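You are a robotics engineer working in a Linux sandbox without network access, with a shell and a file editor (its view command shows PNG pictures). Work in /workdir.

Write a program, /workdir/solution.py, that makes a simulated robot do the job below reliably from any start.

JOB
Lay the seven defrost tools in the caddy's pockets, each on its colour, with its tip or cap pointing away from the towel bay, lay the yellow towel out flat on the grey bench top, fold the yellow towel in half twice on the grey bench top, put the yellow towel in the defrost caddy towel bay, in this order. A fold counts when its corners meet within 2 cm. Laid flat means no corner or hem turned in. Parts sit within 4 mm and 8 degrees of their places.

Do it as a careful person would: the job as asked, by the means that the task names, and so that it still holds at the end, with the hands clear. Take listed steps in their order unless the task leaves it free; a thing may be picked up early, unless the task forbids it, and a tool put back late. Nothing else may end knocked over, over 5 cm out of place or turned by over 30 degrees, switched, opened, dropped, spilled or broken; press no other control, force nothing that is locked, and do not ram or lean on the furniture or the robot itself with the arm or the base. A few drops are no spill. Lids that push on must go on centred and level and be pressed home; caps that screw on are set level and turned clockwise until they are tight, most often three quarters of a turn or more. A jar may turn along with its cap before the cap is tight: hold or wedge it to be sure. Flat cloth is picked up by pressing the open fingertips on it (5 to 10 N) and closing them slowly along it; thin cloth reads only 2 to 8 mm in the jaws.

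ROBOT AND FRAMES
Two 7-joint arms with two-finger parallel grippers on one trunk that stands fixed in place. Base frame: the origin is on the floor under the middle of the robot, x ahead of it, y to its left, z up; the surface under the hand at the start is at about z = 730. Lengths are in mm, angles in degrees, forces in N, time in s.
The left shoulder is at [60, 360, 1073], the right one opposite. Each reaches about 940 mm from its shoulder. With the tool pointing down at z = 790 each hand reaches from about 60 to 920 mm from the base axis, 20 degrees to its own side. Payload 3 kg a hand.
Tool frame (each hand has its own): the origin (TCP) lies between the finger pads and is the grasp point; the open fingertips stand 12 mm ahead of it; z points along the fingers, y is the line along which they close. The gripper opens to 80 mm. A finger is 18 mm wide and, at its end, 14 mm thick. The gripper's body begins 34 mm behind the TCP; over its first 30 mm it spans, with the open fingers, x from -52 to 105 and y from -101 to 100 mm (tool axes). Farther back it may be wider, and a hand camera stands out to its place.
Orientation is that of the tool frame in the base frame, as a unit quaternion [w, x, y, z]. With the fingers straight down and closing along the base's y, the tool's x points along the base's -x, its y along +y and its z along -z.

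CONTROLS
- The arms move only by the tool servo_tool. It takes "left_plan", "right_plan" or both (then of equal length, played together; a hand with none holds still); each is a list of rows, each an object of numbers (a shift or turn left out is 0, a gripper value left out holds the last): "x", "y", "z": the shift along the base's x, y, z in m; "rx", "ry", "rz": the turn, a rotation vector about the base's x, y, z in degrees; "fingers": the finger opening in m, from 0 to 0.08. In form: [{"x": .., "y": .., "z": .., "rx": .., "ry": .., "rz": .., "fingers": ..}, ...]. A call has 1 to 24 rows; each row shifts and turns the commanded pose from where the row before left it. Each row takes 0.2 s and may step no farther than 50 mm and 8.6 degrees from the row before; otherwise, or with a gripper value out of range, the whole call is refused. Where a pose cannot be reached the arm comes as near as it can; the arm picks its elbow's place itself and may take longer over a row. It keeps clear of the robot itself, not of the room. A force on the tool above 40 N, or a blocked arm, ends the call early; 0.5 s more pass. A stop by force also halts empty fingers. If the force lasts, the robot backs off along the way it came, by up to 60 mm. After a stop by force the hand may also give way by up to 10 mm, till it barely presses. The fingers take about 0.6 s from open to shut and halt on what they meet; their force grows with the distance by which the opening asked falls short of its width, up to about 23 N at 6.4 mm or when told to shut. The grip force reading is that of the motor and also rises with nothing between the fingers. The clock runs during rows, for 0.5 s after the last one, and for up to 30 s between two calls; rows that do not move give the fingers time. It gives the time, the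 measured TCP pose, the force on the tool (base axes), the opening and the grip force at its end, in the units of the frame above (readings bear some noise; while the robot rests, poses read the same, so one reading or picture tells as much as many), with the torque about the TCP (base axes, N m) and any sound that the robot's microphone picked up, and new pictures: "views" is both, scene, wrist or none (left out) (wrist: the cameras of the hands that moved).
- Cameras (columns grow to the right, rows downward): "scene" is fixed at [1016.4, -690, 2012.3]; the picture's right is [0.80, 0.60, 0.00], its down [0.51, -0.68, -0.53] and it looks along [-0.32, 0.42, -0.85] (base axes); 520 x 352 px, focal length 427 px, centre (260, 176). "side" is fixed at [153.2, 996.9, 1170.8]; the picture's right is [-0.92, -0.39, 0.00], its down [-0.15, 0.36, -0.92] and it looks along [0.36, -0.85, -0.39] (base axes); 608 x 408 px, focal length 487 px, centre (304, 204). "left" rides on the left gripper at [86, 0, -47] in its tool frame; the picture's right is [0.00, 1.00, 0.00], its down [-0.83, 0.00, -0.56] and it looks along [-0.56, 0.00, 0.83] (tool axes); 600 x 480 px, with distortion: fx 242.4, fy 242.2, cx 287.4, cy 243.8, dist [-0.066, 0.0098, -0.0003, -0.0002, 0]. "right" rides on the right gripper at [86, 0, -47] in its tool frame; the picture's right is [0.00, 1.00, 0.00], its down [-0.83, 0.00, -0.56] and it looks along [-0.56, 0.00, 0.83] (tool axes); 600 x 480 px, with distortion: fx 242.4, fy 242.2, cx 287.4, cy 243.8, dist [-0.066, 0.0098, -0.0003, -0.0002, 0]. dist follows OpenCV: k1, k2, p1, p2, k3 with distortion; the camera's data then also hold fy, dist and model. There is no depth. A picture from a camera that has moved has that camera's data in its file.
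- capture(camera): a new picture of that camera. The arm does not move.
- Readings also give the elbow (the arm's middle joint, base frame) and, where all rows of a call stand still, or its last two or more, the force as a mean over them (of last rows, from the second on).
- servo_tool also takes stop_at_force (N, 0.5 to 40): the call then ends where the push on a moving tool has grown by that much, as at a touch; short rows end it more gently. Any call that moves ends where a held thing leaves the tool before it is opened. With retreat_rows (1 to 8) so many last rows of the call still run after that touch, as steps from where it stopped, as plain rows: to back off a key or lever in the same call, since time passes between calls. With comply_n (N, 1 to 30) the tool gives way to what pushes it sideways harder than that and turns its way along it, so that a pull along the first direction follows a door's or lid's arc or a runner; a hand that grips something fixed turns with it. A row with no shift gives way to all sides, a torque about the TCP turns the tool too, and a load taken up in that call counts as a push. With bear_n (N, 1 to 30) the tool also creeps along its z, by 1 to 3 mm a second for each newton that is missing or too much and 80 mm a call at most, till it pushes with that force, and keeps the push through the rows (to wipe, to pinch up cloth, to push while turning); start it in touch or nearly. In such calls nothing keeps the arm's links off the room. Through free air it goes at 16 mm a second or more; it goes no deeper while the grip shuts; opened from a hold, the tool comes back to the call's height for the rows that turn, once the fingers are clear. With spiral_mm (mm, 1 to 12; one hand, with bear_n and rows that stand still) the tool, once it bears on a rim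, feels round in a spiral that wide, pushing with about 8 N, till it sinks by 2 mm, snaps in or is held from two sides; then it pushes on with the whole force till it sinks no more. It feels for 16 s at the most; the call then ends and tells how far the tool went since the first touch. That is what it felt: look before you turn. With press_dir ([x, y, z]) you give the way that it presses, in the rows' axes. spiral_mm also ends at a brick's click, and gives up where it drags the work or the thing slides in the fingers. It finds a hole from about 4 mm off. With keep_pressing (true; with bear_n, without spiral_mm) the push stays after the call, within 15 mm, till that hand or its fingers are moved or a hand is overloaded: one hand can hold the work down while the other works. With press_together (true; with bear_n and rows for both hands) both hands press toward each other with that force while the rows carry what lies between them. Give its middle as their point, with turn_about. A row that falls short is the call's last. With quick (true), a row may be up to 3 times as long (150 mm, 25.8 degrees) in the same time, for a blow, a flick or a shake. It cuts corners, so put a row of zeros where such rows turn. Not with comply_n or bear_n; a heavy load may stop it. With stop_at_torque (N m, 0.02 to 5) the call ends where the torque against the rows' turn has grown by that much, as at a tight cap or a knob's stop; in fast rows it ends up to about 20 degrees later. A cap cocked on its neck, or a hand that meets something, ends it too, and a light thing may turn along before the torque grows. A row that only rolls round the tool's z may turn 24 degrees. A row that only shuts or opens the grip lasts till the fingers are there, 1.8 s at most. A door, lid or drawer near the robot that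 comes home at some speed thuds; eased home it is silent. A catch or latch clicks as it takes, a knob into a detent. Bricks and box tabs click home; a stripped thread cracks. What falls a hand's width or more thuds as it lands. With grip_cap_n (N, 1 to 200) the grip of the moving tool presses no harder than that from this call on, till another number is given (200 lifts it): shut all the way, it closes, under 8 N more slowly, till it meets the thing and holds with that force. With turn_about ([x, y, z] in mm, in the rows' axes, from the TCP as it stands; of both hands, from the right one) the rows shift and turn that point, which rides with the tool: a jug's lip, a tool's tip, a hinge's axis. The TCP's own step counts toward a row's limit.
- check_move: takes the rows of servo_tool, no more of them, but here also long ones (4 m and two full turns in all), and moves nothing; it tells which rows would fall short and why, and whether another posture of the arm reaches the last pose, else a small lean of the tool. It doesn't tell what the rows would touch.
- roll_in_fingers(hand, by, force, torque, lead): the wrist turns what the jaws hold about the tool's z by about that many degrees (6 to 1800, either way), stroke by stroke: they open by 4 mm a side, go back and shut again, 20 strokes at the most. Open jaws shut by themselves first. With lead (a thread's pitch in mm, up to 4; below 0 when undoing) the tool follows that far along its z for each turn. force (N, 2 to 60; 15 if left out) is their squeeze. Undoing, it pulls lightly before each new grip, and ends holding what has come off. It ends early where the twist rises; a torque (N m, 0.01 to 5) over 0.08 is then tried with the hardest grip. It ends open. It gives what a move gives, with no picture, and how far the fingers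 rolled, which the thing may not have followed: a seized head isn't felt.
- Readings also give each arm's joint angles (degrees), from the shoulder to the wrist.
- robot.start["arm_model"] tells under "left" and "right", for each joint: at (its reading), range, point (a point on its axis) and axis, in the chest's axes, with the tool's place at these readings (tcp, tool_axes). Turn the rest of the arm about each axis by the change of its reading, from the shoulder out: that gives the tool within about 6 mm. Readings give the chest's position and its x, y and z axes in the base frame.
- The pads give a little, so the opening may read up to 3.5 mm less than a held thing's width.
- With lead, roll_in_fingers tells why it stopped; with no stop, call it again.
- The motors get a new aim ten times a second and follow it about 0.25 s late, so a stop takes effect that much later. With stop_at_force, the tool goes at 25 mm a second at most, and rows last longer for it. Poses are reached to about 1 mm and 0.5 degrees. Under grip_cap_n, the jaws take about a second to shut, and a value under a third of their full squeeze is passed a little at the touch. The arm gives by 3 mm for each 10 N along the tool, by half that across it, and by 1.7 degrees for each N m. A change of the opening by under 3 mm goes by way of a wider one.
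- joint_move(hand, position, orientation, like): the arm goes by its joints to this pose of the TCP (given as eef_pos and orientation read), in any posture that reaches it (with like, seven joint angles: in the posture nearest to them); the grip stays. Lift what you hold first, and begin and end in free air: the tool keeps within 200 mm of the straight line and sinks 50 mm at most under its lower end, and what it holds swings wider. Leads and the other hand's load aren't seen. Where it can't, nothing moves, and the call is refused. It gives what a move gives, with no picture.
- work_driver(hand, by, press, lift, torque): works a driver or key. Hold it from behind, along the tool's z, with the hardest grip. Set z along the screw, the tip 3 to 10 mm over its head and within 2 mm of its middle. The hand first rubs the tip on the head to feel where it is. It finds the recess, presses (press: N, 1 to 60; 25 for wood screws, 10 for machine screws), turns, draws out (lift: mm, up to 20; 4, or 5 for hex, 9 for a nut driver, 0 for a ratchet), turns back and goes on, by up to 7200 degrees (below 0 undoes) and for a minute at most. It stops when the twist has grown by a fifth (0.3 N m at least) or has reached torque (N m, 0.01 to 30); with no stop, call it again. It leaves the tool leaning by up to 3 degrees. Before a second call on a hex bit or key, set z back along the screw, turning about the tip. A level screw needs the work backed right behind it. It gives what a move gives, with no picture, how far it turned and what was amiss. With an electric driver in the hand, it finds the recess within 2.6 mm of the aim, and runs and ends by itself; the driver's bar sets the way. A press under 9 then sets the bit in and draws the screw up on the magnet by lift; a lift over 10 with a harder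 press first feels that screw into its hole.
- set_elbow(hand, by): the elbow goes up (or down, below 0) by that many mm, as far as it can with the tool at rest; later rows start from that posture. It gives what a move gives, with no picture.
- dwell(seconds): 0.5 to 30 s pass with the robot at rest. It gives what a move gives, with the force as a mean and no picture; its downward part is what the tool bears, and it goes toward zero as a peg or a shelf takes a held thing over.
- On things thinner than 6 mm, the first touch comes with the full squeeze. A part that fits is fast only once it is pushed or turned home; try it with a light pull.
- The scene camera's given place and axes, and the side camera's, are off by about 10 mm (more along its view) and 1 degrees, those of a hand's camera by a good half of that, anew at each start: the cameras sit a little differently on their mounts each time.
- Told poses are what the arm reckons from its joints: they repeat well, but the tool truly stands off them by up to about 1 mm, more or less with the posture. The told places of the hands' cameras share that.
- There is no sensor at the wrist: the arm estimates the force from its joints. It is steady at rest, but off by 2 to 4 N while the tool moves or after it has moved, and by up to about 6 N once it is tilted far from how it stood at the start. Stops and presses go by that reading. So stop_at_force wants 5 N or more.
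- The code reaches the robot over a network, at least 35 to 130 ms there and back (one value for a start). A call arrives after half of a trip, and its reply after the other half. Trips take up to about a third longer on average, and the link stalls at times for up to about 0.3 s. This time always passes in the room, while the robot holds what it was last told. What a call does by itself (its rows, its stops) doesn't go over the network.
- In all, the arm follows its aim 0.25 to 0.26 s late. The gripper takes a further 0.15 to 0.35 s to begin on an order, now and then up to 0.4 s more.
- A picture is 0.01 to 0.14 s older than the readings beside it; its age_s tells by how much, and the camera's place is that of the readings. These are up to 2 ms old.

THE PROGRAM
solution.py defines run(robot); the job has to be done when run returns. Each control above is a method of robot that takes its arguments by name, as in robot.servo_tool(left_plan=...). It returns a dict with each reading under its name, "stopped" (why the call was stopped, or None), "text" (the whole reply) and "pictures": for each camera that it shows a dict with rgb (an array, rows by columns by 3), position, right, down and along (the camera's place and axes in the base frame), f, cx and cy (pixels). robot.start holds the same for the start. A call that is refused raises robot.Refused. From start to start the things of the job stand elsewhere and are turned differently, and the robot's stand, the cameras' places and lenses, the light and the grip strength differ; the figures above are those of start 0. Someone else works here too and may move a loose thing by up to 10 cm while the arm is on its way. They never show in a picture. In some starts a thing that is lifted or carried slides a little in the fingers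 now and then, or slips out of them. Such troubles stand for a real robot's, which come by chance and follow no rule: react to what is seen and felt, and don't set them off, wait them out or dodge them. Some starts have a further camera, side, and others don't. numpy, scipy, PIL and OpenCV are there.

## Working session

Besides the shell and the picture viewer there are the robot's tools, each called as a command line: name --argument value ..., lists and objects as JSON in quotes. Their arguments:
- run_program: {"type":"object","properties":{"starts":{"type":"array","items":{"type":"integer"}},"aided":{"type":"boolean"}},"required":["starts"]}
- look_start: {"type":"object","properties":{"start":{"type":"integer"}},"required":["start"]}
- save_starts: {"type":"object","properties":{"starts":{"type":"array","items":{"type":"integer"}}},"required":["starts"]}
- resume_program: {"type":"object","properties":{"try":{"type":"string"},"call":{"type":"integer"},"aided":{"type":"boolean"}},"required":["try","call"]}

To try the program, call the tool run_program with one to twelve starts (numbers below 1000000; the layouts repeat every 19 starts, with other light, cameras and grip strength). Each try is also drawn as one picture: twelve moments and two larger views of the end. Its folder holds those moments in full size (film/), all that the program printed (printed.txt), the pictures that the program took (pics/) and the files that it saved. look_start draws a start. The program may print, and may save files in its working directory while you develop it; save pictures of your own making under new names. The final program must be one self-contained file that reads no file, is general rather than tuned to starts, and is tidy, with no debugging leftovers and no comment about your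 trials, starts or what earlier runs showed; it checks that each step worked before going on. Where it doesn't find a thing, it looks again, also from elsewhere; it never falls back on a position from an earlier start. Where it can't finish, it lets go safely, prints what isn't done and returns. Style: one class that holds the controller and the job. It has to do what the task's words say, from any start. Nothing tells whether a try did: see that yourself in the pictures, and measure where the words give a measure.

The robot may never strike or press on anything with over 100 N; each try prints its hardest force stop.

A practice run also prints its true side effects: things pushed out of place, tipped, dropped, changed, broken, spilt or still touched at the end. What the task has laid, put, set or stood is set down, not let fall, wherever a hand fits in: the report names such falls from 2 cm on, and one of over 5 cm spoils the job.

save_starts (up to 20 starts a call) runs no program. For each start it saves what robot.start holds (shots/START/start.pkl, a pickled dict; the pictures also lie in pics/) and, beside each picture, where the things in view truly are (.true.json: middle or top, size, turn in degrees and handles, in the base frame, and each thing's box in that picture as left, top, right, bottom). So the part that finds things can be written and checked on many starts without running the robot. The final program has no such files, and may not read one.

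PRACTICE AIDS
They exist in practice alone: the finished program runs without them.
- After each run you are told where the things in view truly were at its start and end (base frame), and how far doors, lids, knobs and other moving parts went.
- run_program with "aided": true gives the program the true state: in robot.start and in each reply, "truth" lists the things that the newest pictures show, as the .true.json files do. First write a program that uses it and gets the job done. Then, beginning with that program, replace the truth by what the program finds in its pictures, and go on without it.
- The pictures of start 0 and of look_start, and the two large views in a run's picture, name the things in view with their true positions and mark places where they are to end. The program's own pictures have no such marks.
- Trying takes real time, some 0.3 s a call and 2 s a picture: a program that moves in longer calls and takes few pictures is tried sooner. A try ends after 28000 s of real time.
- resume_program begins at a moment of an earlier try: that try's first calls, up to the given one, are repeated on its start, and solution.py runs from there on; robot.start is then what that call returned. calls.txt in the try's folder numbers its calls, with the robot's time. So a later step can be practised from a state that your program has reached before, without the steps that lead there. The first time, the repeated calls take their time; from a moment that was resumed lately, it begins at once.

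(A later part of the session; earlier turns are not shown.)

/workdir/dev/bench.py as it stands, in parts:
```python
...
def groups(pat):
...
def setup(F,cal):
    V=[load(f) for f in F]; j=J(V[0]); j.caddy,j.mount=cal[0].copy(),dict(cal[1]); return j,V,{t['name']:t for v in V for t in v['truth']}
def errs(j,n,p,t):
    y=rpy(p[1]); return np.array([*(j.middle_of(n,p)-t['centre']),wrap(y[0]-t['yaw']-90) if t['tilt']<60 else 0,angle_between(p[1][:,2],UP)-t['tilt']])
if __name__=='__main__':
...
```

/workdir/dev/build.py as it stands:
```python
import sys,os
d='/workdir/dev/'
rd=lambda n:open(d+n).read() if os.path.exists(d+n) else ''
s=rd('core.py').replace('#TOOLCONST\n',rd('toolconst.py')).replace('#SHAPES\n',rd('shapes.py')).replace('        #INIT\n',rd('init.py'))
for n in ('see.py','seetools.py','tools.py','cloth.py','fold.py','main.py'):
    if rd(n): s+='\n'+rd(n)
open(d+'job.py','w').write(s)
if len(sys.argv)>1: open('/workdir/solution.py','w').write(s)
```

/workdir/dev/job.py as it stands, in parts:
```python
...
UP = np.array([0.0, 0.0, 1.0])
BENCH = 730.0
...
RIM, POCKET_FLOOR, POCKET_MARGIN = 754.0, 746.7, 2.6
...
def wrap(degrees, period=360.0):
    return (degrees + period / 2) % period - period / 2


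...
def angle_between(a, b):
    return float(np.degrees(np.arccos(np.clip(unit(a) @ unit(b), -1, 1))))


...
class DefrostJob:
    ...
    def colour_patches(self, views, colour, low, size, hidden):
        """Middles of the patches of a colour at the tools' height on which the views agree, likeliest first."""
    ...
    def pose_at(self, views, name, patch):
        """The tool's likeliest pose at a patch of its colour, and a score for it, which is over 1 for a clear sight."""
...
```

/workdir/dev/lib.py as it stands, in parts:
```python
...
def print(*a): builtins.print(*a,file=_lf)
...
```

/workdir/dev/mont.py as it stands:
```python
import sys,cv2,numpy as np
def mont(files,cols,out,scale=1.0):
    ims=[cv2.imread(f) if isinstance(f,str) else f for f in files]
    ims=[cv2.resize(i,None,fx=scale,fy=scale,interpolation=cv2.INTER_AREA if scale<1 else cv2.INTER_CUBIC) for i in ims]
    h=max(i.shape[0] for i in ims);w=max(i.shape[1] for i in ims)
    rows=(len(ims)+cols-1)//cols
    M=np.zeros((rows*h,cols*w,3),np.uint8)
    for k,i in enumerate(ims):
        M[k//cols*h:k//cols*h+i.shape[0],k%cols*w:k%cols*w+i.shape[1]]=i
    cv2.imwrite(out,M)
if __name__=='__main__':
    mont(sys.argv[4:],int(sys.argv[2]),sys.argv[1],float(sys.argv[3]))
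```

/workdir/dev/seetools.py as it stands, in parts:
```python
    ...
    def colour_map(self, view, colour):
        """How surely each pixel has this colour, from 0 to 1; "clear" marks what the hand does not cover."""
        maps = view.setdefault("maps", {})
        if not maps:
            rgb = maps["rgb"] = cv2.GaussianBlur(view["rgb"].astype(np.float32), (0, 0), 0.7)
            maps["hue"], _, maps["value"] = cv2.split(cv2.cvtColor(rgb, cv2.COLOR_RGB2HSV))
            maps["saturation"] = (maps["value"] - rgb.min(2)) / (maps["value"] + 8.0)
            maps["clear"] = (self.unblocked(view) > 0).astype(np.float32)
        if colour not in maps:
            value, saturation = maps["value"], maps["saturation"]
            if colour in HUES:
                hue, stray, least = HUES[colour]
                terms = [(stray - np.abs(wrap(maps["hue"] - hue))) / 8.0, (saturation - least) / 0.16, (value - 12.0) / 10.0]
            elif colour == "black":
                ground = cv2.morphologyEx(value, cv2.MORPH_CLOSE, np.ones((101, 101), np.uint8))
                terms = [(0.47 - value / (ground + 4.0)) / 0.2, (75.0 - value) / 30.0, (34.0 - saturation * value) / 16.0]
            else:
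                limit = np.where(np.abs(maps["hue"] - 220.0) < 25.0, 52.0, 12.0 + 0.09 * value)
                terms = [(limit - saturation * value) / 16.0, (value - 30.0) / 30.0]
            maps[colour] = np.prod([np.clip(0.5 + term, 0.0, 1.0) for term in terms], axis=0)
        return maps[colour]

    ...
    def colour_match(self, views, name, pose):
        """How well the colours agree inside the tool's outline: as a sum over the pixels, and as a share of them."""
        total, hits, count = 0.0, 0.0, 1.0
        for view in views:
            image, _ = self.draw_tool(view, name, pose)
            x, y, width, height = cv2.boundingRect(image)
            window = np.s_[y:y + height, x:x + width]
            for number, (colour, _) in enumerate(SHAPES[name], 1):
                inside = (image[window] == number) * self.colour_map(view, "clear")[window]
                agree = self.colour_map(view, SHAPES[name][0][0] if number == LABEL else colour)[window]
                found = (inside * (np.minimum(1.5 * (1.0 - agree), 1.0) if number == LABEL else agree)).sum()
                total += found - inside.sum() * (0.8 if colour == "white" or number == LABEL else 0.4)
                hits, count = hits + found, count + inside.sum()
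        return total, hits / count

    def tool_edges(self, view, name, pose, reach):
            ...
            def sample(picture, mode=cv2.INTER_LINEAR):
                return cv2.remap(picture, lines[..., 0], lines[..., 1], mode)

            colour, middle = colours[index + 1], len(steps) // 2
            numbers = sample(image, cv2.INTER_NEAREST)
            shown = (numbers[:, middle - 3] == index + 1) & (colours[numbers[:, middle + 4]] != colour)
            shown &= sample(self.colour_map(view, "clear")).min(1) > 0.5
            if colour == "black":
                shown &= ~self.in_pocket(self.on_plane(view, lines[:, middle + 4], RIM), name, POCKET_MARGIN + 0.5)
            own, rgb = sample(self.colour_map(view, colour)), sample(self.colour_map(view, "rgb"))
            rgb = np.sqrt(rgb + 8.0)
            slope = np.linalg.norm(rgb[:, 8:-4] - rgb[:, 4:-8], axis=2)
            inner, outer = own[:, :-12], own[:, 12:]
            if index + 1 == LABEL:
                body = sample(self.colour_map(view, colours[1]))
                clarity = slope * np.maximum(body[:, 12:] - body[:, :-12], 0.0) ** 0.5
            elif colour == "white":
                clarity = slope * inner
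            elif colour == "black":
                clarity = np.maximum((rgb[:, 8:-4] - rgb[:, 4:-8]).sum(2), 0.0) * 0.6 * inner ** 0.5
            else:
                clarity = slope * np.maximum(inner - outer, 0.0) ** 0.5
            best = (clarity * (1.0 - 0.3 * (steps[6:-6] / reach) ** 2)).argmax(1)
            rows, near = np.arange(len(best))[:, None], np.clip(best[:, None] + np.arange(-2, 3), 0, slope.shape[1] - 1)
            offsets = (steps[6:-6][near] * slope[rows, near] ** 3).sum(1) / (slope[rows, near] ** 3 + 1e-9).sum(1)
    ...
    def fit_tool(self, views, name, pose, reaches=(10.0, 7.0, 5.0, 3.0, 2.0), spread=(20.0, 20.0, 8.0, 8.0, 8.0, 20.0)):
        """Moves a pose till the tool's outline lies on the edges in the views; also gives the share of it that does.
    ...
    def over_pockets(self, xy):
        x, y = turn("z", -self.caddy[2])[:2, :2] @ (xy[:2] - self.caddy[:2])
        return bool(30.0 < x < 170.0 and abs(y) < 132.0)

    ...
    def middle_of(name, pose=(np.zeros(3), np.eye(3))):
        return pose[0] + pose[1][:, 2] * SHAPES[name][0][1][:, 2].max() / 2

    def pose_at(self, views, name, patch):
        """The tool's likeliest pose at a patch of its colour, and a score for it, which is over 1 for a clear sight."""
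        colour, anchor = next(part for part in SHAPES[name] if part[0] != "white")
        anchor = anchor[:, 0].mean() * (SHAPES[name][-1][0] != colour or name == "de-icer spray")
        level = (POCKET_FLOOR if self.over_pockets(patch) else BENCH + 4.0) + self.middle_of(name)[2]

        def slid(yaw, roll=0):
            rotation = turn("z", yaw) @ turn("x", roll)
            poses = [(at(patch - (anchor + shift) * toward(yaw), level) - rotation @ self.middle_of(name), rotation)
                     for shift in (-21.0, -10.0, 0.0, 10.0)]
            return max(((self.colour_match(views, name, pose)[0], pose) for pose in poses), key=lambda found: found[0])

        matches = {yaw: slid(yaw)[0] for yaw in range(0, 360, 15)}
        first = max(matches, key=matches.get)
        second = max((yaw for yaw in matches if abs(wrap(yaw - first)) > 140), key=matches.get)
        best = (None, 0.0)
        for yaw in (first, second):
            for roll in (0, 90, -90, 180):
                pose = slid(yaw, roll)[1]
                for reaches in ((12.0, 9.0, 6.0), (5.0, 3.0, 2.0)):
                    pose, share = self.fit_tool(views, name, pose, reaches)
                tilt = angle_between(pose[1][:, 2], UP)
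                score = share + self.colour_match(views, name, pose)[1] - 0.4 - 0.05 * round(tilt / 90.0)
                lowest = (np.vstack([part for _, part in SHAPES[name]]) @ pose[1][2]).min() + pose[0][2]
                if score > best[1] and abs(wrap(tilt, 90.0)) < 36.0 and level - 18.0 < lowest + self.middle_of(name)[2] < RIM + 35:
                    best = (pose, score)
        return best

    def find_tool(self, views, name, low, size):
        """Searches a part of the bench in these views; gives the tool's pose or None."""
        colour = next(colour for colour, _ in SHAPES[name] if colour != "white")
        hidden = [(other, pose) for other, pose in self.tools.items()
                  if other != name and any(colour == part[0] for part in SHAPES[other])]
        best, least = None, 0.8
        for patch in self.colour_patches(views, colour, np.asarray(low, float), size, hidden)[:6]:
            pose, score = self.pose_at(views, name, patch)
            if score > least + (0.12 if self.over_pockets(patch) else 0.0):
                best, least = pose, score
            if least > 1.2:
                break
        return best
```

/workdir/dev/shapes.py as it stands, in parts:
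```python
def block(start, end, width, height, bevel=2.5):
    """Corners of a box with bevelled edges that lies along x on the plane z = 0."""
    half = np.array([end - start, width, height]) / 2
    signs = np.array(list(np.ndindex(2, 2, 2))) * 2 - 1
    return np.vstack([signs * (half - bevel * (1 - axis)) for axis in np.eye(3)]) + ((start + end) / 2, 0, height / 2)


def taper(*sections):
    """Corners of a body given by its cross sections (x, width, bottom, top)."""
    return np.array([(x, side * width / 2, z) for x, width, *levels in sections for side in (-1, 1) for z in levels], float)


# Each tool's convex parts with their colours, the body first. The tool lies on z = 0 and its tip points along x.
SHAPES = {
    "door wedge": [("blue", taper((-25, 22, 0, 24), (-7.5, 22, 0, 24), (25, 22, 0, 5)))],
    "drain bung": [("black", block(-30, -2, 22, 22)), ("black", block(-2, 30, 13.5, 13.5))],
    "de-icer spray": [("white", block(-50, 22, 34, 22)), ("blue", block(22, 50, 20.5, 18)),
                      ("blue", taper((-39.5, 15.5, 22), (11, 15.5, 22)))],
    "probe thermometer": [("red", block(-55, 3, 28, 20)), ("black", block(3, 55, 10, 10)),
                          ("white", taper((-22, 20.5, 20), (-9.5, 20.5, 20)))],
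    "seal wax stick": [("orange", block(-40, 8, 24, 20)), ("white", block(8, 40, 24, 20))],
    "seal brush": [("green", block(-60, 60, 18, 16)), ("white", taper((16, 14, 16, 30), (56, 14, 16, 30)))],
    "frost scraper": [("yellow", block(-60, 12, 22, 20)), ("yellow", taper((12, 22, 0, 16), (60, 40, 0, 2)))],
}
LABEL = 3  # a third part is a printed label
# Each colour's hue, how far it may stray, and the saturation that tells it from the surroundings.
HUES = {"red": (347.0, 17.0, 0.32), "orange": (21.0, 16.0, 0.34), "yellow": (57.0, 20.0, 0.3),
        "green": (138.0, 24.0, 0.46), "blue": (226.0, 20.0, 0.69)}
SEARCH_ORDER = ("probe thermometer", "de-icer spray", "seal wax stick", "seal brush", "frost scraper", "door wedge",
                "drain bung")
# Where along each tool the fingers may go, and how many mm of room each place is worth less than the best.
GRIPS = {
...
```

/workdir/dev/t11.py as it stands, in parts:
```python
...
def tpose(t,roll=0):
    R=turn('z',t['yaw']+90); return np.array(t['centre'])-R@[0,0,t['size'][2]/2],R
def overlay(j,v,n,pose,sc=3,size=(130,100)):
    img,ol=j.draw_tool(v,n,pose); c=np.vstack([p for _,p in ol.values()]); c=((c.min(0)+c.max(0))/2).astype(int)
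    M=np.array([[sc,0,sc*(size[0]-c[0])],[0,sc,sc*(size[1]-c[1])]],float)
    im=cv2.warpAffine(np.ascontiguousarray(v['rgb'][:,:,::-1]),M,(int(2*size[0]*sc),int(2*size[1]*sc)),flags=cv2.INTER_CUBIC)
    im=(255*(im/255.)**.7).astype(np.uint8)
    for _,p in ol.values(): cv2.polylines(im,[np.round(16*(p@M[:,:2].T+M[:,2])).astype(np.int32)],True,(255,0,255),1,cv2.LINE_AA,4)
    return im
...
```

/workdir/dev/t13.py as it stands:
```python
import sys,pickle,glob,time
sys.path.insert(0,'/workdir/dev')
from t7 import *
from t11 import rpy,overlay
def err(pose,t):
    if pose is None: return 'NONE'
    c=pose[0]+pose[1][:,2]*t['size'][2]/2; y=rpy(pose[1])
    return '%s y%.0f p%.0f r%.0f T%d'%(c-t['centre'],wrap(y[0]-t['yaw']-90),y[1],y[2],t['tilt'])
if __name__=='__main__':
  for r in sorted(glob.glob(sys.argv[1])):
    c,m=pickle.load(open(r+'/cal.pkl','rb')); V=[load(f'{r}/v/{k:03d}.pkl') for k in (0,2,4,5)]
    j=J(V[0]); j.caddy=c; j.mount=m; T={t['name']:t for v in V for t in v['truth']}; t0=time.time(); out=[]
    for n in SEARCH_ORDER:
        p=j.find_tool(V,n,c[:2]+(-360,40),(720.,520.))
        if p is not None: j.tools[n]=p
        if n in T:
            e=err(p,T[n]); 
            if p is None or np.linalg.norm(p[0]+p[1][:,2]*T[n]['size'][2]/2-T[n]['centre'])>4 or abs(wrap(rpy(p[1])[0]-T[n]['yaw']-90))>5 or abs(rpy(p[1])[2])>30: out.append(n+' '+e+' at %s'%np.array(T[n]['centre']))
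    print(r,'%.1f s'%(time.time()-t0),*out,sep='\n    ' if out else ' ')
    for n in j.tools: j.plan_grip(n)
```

```bash
cd /workdir/dev; python3 - <<'E'
import re
s=open('shapes.py').read()
s=s.replace('''# Each tool's convex parts with their colours, the body first. The tool lies on z = 0 and its tip points along x.''','''# Each tool's convex parts with their looks, the body first. The tool lies on z = 0 and its tip points along x.''')
s=s.replace('''("blue", taper((-39.5, 15.5, 22), (11, 15.5, 22)))''','''("label", taper((-39.5, 15.5, 22), (11, 15.5, 22)))''')
s=s.replace('''("white", taper((-22, 20.5, 20), (-9.5, 20.5, 20)))''','''("label", taper((-22, 20.5, 20), (-9.5, 20.5, 20)))''')
s=s.replace('''[("green", block(-60, 60, 18, 16)), ("white", taper((16, 14, 16, 30), (56, 14, 16, 30)))]''','''[("green", block(-60, 60, 18, 18)), ("bristles", taper((17, 13.5, 18, 30), (56, 13.5, 18, 30)))]''')
s=s.replace('''LABEL = 3  # a third part is a printed label
''','''INLAYS = ("label", "bristles")  # parts whose outline shows only against the tool's body
''')
s=s.replace('''SEARCH_ORDER = ("probe thermometer", "de-icer spray", "seal wax stick", "seal brush", "frost scraper", "door wedge",
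                "drain bung")
''','''# The colour that each tool is sought by, and where along the tool it shows most. Tools that share one come in this order.
SOUGHT = {"probe thermometer": ("red", -26.0), "de-icer spray": ("blue", 36.0), "seal wax stick": ("orange", -16.0),
          "seal brush": ("green", -10.0), "frost scraper": ("yellow", 0.0), "door wedge": ("blue", 0.0),
          "drain bung": ("black", 0.0)}
''')
open('shapes.py','w').write(s)
s=open('seetools.py').read()
s=s.replace('''            else:
                limit = np.where(''','''            elif colour == "bristles":
                pale = maps["rgb"].min(2)
                ripple = np.abs(pale - cv2.medianBlur(pale.astype(np.uint8), 7))
                grain = cv2.GaussianBlur(ripple, (0, 0), 2.0) / (cv2.GaussianBlur(value, (0, 0), 2.0) + 20.0)
                terms = [(grain - GR) / GR, (0.6 - saturation) / 0.3]
            else:
                limit = np.where(''')
s=s.replace('''SHAPES[name][0][0] if number == LABEL else colour)[window]
                found = (inside * (np.minimum(1.5 * (1.0 - agree), 1.0) if number == LABEL else agree)).sum()
                total += found - inside.sum() * (0.8 if colour == "white" or number == LABEL else 0.4)''','''SHAPES[name][0][0] if colour == "label" else colour)[window]
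                found = (inside * (np.minimum(1.5 * (1.0 - agree), 1.0) if colour == "label" else agree)).sum()
                total += found - inside.sum() * (0.8 if colour in ("white", "label") else 0.4)''')
s=s.replace('''            own, rgb = sample(self.colour_map(view, colour)), sample(self.colour_map(view, "rgb"))
            rgb = np.sqrt(rgb + 8.0)
''','''            own = sample(self.colour_map(view, colours[1] if colour in INLAYS else colour))
            rgb = np.sqrt(sample(self.colour_map(view, "rgb")) + 8.0)
''')
s=s.replace('''            if index + 1 == LABEL:
                body = sample(self.colour_map(view, colours[1]))
                clarity = slope * np.maximum(body[:, 12:] - body[:, :-12], 0.0) ** 0.5
''','''            if colour in INLAYS:
                shown &= numbers[:, middle + 4] == 1
                clarity = slope * np.maximum(outer - inner, 0.0) ** 0.5
''')
s=s.replace('''        colour, anchor = next(part for part in SHAPES[name] if part[0] != "white")
        anchor = anchor[:, 0].mean() * (SHAPES[name][-1][0] != colour or name == "de-icer spray")
        level = (POCKET_FLOOR if self.over_pockets(patch) else BENCH + 4.0) + self.middle_of(name)[2]
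''','''        floor = POCKET_FLOOR if self.over_pockets(patch) else BENCH
        level, anchor = max(floor, BENCH + 4.0) + self.middle_of(name)[2], SOUGHT[name][1]
''')
s=s.replace('''level - 18.0 < lowest + self.middle_of(name)[2] < RIM + 35:''','''floor - 7.0 < lowest < RIM + 24.0:''')
s=s.replace('''        colour = next(colour for colour, _ in SHAPES[name] if colour != "white")
''','''        colour = SOUGHT[name][0]
''')
open('seetools.py','w').write(s)
for f in ('bench.py','t13.py','tools.py'):
    s=open(f).read().replace('SEARCH_ORDER','SOUGHT').replace("j.middle_of(n,p)-t['centre']","p[0]+p[1][:,2]*t['size'][2]/2-t['centre']"); open(f,'w').write(s)
E
echo "GR=0.035" >> shapes.py; python3 build.py; cd ..; cat > dev/t18.py <<'E'
from bench import *
from mont import mont
ims=[]
for r,k,tag,F,cal in groups('runs/027_*'):
    if tag in('ins seal brush','survey') and r[-2:] in('19','24','28','30','35','36'):
        j,V,T=setup(F,cal); t=T['seal brush']
        for v in (V[:2] if tag[0]=='i' else V[::3]):
            ims.append(overlay(j,v,'seal brush',tpose(t),1.1,(110,100)))
            w=dict(v); w['rgb']=np.dstack([j.colour_map(v,'bristles'),j.colour_map(v,'green'),j.colour_map(v,'bristles')])*255; w['rgb']=w['rgb'].astype(np.uint8)
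            ims.append(overlay(j,w,'seal brush',tpose(t),1.1,(110,100)))
mont(ims,8,'dev/m1.png',1)
E
python3 dev/t18.py
```

```text
(no output)
```

View /workdir/dev/m1.png

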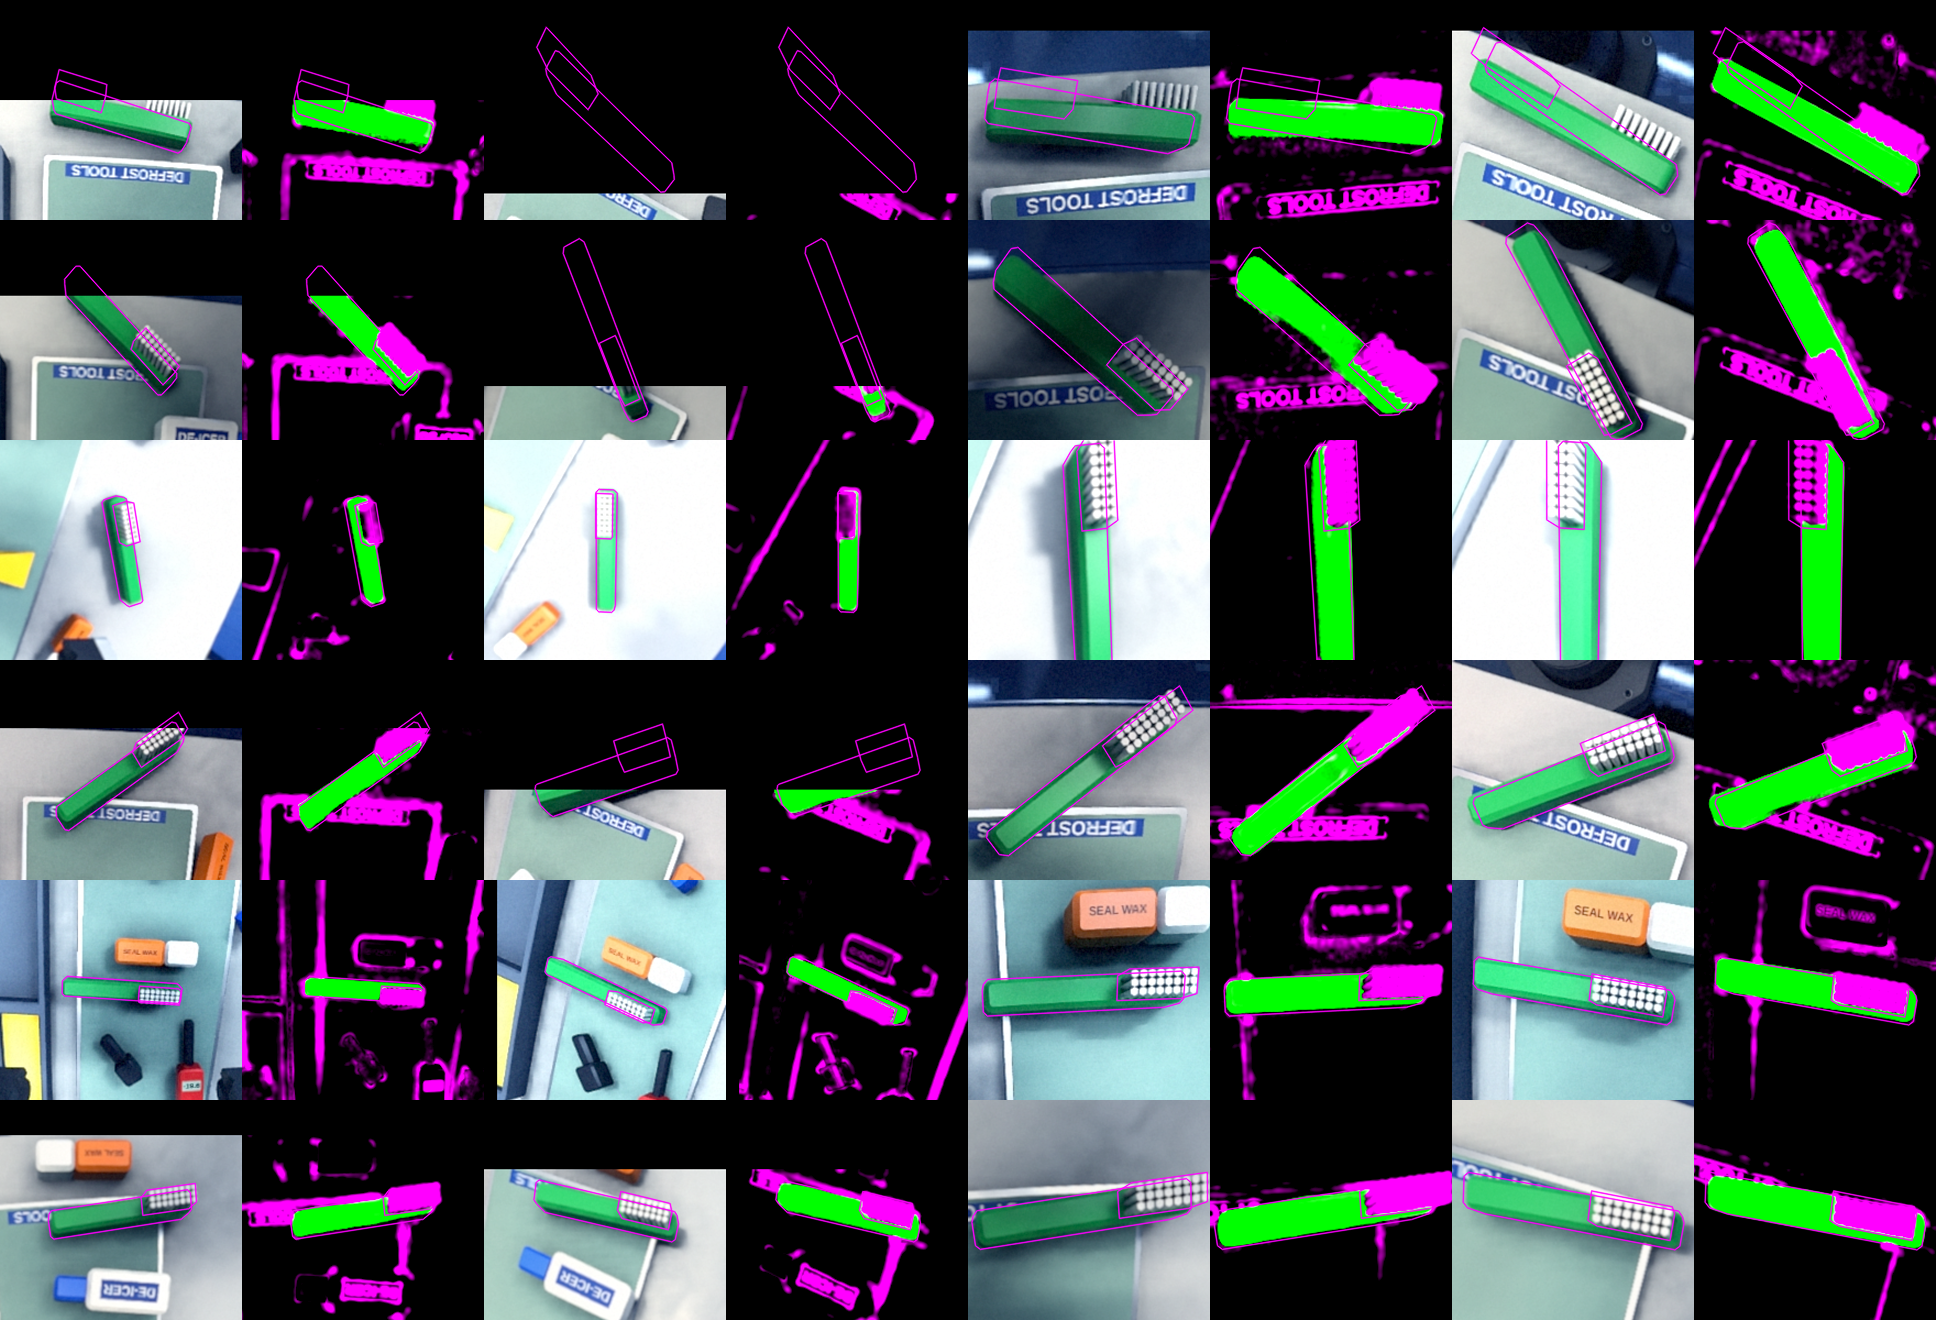

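```bash
cd /workdir/dev; python3 - <<'E'
s=open('seetools.py').read()
a=s.index("        best = (None, 0.0)\n        for yaw in (first, second)"); b=s.index("    def find_tool")
s=s[:a]+'''        fits = []
        for yaw in (first, second):
            for roll in (0, 90, -90, 180):
                pose = slid(yaw, roll)[1]
                for reaches in ((12.0, 9.0, 6.0), (5.0, 3.0, 2.0)):
                    pose, share = self.fit_tool(views, name, pose, reaches)
                tilt, (total, agreement) = angle_between(pose[1][:, 2], UP), self.colour_match(views, name, pose)
                lowest = (np.vstack([part for _, part in SHAPES[name]]) @ pose[1][2]).min() + pose[0][2]
                if total > 0 and abs(wrap(tilt, 90.0)) < 36.0 and floor - 7.0 < lowest < RIM + 24.0:
                    fits.append((pose, share + agreement - 0.4 - 0.04 * round(tilt / 90.0), total))
        most = max((total for _, _, total in fits), default=1.0)
        return max(((pose, score + total / most - 1.0) for pose, score, total in fits), key=lambda fit: fit[1],
                   default=(None, 0.0))

'''+s[b:]
s=s.replace("(grain - GR) / GR","(grain - 0.035) / 0.035")
open('seetools.py','w').write(s)
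s=open('shapes.py').read().replace("GR=0.035\n","").replace("block(-60, 60, 18, 18)","block(-60, 60, 18, 17)").replace("13.5, 18, 30","13.5, 17, 30"); open('shapes.py','w').write(s)
E
python3 build.py; cd ..; (time python3 dev/bench.py 'runs/027_*' ins;python3 dev/bench.py 'runs/027_*' che) > /tmp/ins.txt 2>&1 & (time python3 dev/bench.py 'runs/027_*' sur) > /tmp/sur.txt 2>&1; wait; cat /tmp/ins.txt /tmp/sur.txt
```

```text
027_start23 55 seal brush [ 0.2  0.4  2.6 -1.4 14. ] [  0.6  -2.3 -13.9] T0 0.60 0.86
027_start24 31 de-icer spray NONE [425.0, 493.0, 748.0]
027_start25 23 de-icer spray NONE [436.0, 515.0, 746.0]
027_start25 29 probe thermometer [ 1.4  0.7  0.7  4.2 -0.8] [-60.8  -8.2  -0.6] T9 0.53 0.87
027_start25 44 seal brush [-0.2 -0.1  3.9 -0.1  4.4] [-88.1  -3.9  -2. ] T0 0.61 0.83
027_start28 21 drain bung NONE [443.0, 604.0, 741.0]
027_start35 24 drain bung NONE [670.0, 385.0, 749.0]
door wedge         11 [-0.1  0.2 -0.   0.3 -0.3] [0.6 0.5 0.6 1.1 3.1] share [75. 79.] [90. 91.]
drain bung         9 [-0.1  0.1  1.2  0.2  2. ] [0.5 0.5 0.3 0.4 1.7] share [72. 69.] [79. 84.]
de-icer spray      10 [-0.2  0.2  0.4 -0.1  1.6] [0.5 0.5 0.3 0.3 1. ] share [71. 85.] [80. 88.]
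probe thermometer  11 [ 0.   0.1  0.6 -0.2  0.9] [0.5 0.4 0.2 0.4 1. ] share [65. 76.] [80. 90.]
seal wax stick     12 [-0.2  0.2 -0.2  0.   1.9] [0.6 0.4 0.6 0.3 3.9] share [74. 75.] [82. 93.]
frost scraper      5 [-0.5  0.6  0.3 -0.1  1.6] [1.2 0.3 0.9 0.2 1.7] share [77. 90.] [87. 96.]
seal brush         10 [-0.6  0.   0.2  0.4  2.2] [0.4 0.5 0.9 0.5 1.1] share [64. 80.] [72. 89.]

real	0m21.921s
user	0m21.330s
sys	0m0.287s
027_start24 25 drain bung [ 0.2 -0.4  0.9 -0.3  0.6] [-0.3 -0.5  0.3] T0 0.88 0.98
door wedge         11 [-0.1  0.4  0.7  0.1  0.9] [0.7 0.5 0.2 0.5 0.4] share [61. 88.] [78. 93.]
drain bung         8 [ 0.5  0.1  0.8 -0.2  0.5] [0.5 0.5 0.4 0.5 0.1] share [78. 91.] [87. 97.]
de-icer spray      12 [0.1 0.2 0.7 0.  0.9] [0.6 0.5 0.3 0.4 0.2] share [64. 75.] [75. 85.]
probe thermometer  12 [ 0.1  0.3  0.9 -0.1  0.6] [0.8 0.5 0.3 0.6 0.3] share [62. 88.] [68. 92.]
seal wax stick     12 [-0.1  0.2  0.2  0.   1. ] [0.5 0.6 0.4 0.4 0.5] share [58. 84.] [73. 90.]
frost scraper      5 [ 0.1  0.9  1.4 -0.1  0.8] [1.2 0.6 0.8 0.4 0.3] share [55. 96.] [58. 97.]
seal brush         11 [0.3 1.  1.7 0.5 1.8] [1.  0.9 0.9 0.6 0.7] share [37. 78.] [60. 84.]
027_start19 11 seal brush NONE [326.0, 402.0, 739.0]
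027_start23 11 seal brush [-0.7 -1.8  7.  -0.3  1.7] [ 1.7 -1.6 -0.4] T0 0.72 0.79
027_start23 11 frost scraper [-1.2  0.2  3.6 -0.7  1.9] [90.3  1.2 -1.6] T0 0.80 0.89
027_start23 11 door wedge [-57.5 239.1   0.5  40.9 -10.1] [-88.1  -2.8   0.6] T13 0.46 0.77
027_start24 11 de-icer spray [ -2.   -0.1  -0.9  -0.8 159.8] [  92.2    9.7 -172.6] T8 0.81 0.86
027_start24 11 seal brush [  -4.8    2.8   -4.8 -178.1   85.1] [-129.1    2.3   92.1] T7 0.70 0.73
027_start25 11 seal wax stick [  24.1  -21.3   -0.1 -179.3    0.9] [-40.3   0.1  -0.9] T0 0.55 0.88
027_start25 11 frost scraper [-2.3  0.4  6.  -1.   8.1] [87.   3.8 -7.1] T0 0.75 0.89
027_start25 11 drain bung NONE [274.0, 360.0, 741.0]
027_start26 11 door wedge NONE [336.0, 295.0, 750.0]
027_start26 11 drain bung [ 496.9 -141.3   10.8 -110.5   81.9] [ 85.5 -19.4  90.9] T9 0.42 0.90
027_start28 11 frost scraper [-2.8  1.7  5.9 -0.9  3.8] [86.1  2.5 -2.8] T0 0.69 0.72
027_start28 11 drain bung NONE [443.0, 604.0, 741.0]
027_start30 11 seal wax stick [  0.2  -0.8  -1.6   0.2 -24.8] [-5.8  0.7 -1. ] T26 0.73 0.94
027_start32 11 seal brush [-1.6  0.9  4.   1.7  2. ] [94.7 -2.   0.1] T0 0.63 0.88
027_start34 11 de-icer spray NONE [450.0, 423.0, 745.0]
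027_start34 11 seal brush [-2.2  0.2 -0.6  0.1 12. ] [ 86.1  -1.7 -11.9] T0 0.82 0.90
027_start35 11 door wedge [ -0.3  -0.6  -1.4   5.8 -21.2] [139.8  -1.3   2.4] T24 0.77 0.91
027_start36 11 seal wax stick NONE [381.0, 373.0, 740.0]
027_start36 11 frost scraper [-1.   1.5  5.1 -0.6  5.6] [89.4  2.5 -5. ] T0 0.80 0.97
027_start36 11 drain bung [ -0.4   0.1   1.8   0.  -88.1] [165.9   1.3  -1.4] T90 0.74 0.66
027_start37 11 seal brush NONE [331.0, 458.0, 745.0]
probe thermometer  12 [-0.   0.1  0.2  0.1  0.4] [0.5 0.5 0.7 0.8 1.8] share [74. 79.] [85. 91.]
de-icer spray      10 [-0.4  0.2  0.6 -0.3  2.8] [0.4 0.6 0.6 0.6 1.5] share [66. 78.] [82. 89.]
seal wax stick     9 [-0.3  0.2 -0.1 -0.   2.4] [0.6 0.5 0.6 0.5 1.8] share [77. 82.] [86. 93.]
frost scraper      8 [-0.2  0.1  0.7 -0.2  2.3] [0.8 0.6 1.5 0.4 1.3] share [80. 88.] [86. 95.]
door wedge         9 [-0.1  0.2  0.1  0.1  1.8] [0.8 0.7 0.9 0.3 1.5] share [75. 78.] [89. 86.]
drain bung         8 [-0.   0.2  0.5  0.3  2.4] [0.5 0.5 0.5 0.6 1.2] share [72. 47.] [84. 80.]
seal brush         6 [-0.8 -0.2  0.7 -0.4  4.2] [0.9 0.6 0.8 0.8 5.1] share [56. 79.] [75. 83.]

real	0m55.640s
user	0m53.969s
sys	0m1.078s
```

```bash
cd /workdir; cat > dev/t19.py <<'E'
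from bench import *
from mont import mont
ims=[]
C=eval(sys.argv[2])
for r,k,tag,F,cal in groups(sys.argv[1]):
  for st,kk,n in C:
    if r.endswith('start%d'%st) and k==kk:
        j,V,T=setup(F,cal); t=T[n]; c=np.array(t['centre'][:2]); j.tools={o:tpose(T[o]) for o in SHAPES if o in T and o!=n}
        col=SOUGHT[n][0]; hid=[(o,p) for o,p in j.tools.items() if any(col==q[0] for q in SHAPES[o])]
        P=j.colour_patches(V,col,c-150,(300.,300.),hid); print(st,k,n,c,t['tilt'],P)
        for p in P[:3]:
            q,s=j.pose_at(V,n,p); print('   ',p,s,q and errs(j,n,q,t))
        q,s=j.fit_tool(V,n,tpose(t)); print('   true',s,j.colour_match(V,n,q),errs(j,n,q,t))
        for v in (V[:2] if tag[0]!='s' else V[::3]):
            ims.append(overlay(j,v,n,q,2,(110,100)))
            w=dict(v); w['rgb']=(np.dstack([j.colour_map(v,col),j.colour_map(v,'white')*.5,j.colour_map(v,col)])*255).astype(np.uint8)
            ims.append(overlay(j,w,n,q,2,(110,100)))
mont(ims,4,'dev/m1.png',1)
E
python3 dev/t19.py 'runs/027_*' "[(24,31,'de-icer spray'),(25,23,'de-icer spray'),(28,21,'drain bung'),(35,24,'drain bung')]"
```

```text
24 31 de-icer spray [425. 493.] 8 [array([423., 532.])]
    [423. 532.] 0.67012966 [-1.1  0.2 -0.3 -0.5 -0.2]
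   true 0.8129440263754102 (np.float32(1042.27), np.float32(0.79338276)) [-1.1  0.2 -0.2 -0.5 -0.5]
25 23 de-icer spray [436. 515.] 6 [array([413.5, 483.5])]
    [413.5 483.5] 0.55336475 [-57.  -13.    4.7  96.9  -4. ]
   true 0.8430628437382577 (np.float32(1941.4325), np.float32(0.81546915)) [ 0.2 -0.2  1.   0.4  1. ]
28 21 drain bung [443. 604.] 0 []
   true 0.6165753617115707 (np.float32(-1127.605), np.float32(0.24352823)) [-0.4  1.   1.3  0.9  1.5]
35 24 drain bung [670. 385.] 0 [array([607., 396.])]
    [607. 396.] 0.36488998 [-71.   -5.5  -6.8  31.9   1.3]
   true 0.809101029794803 (np.float32(-674.59766), np.float32(0.29896754)) [ 0.3 -0.6  1.   0.2  1.3]
```

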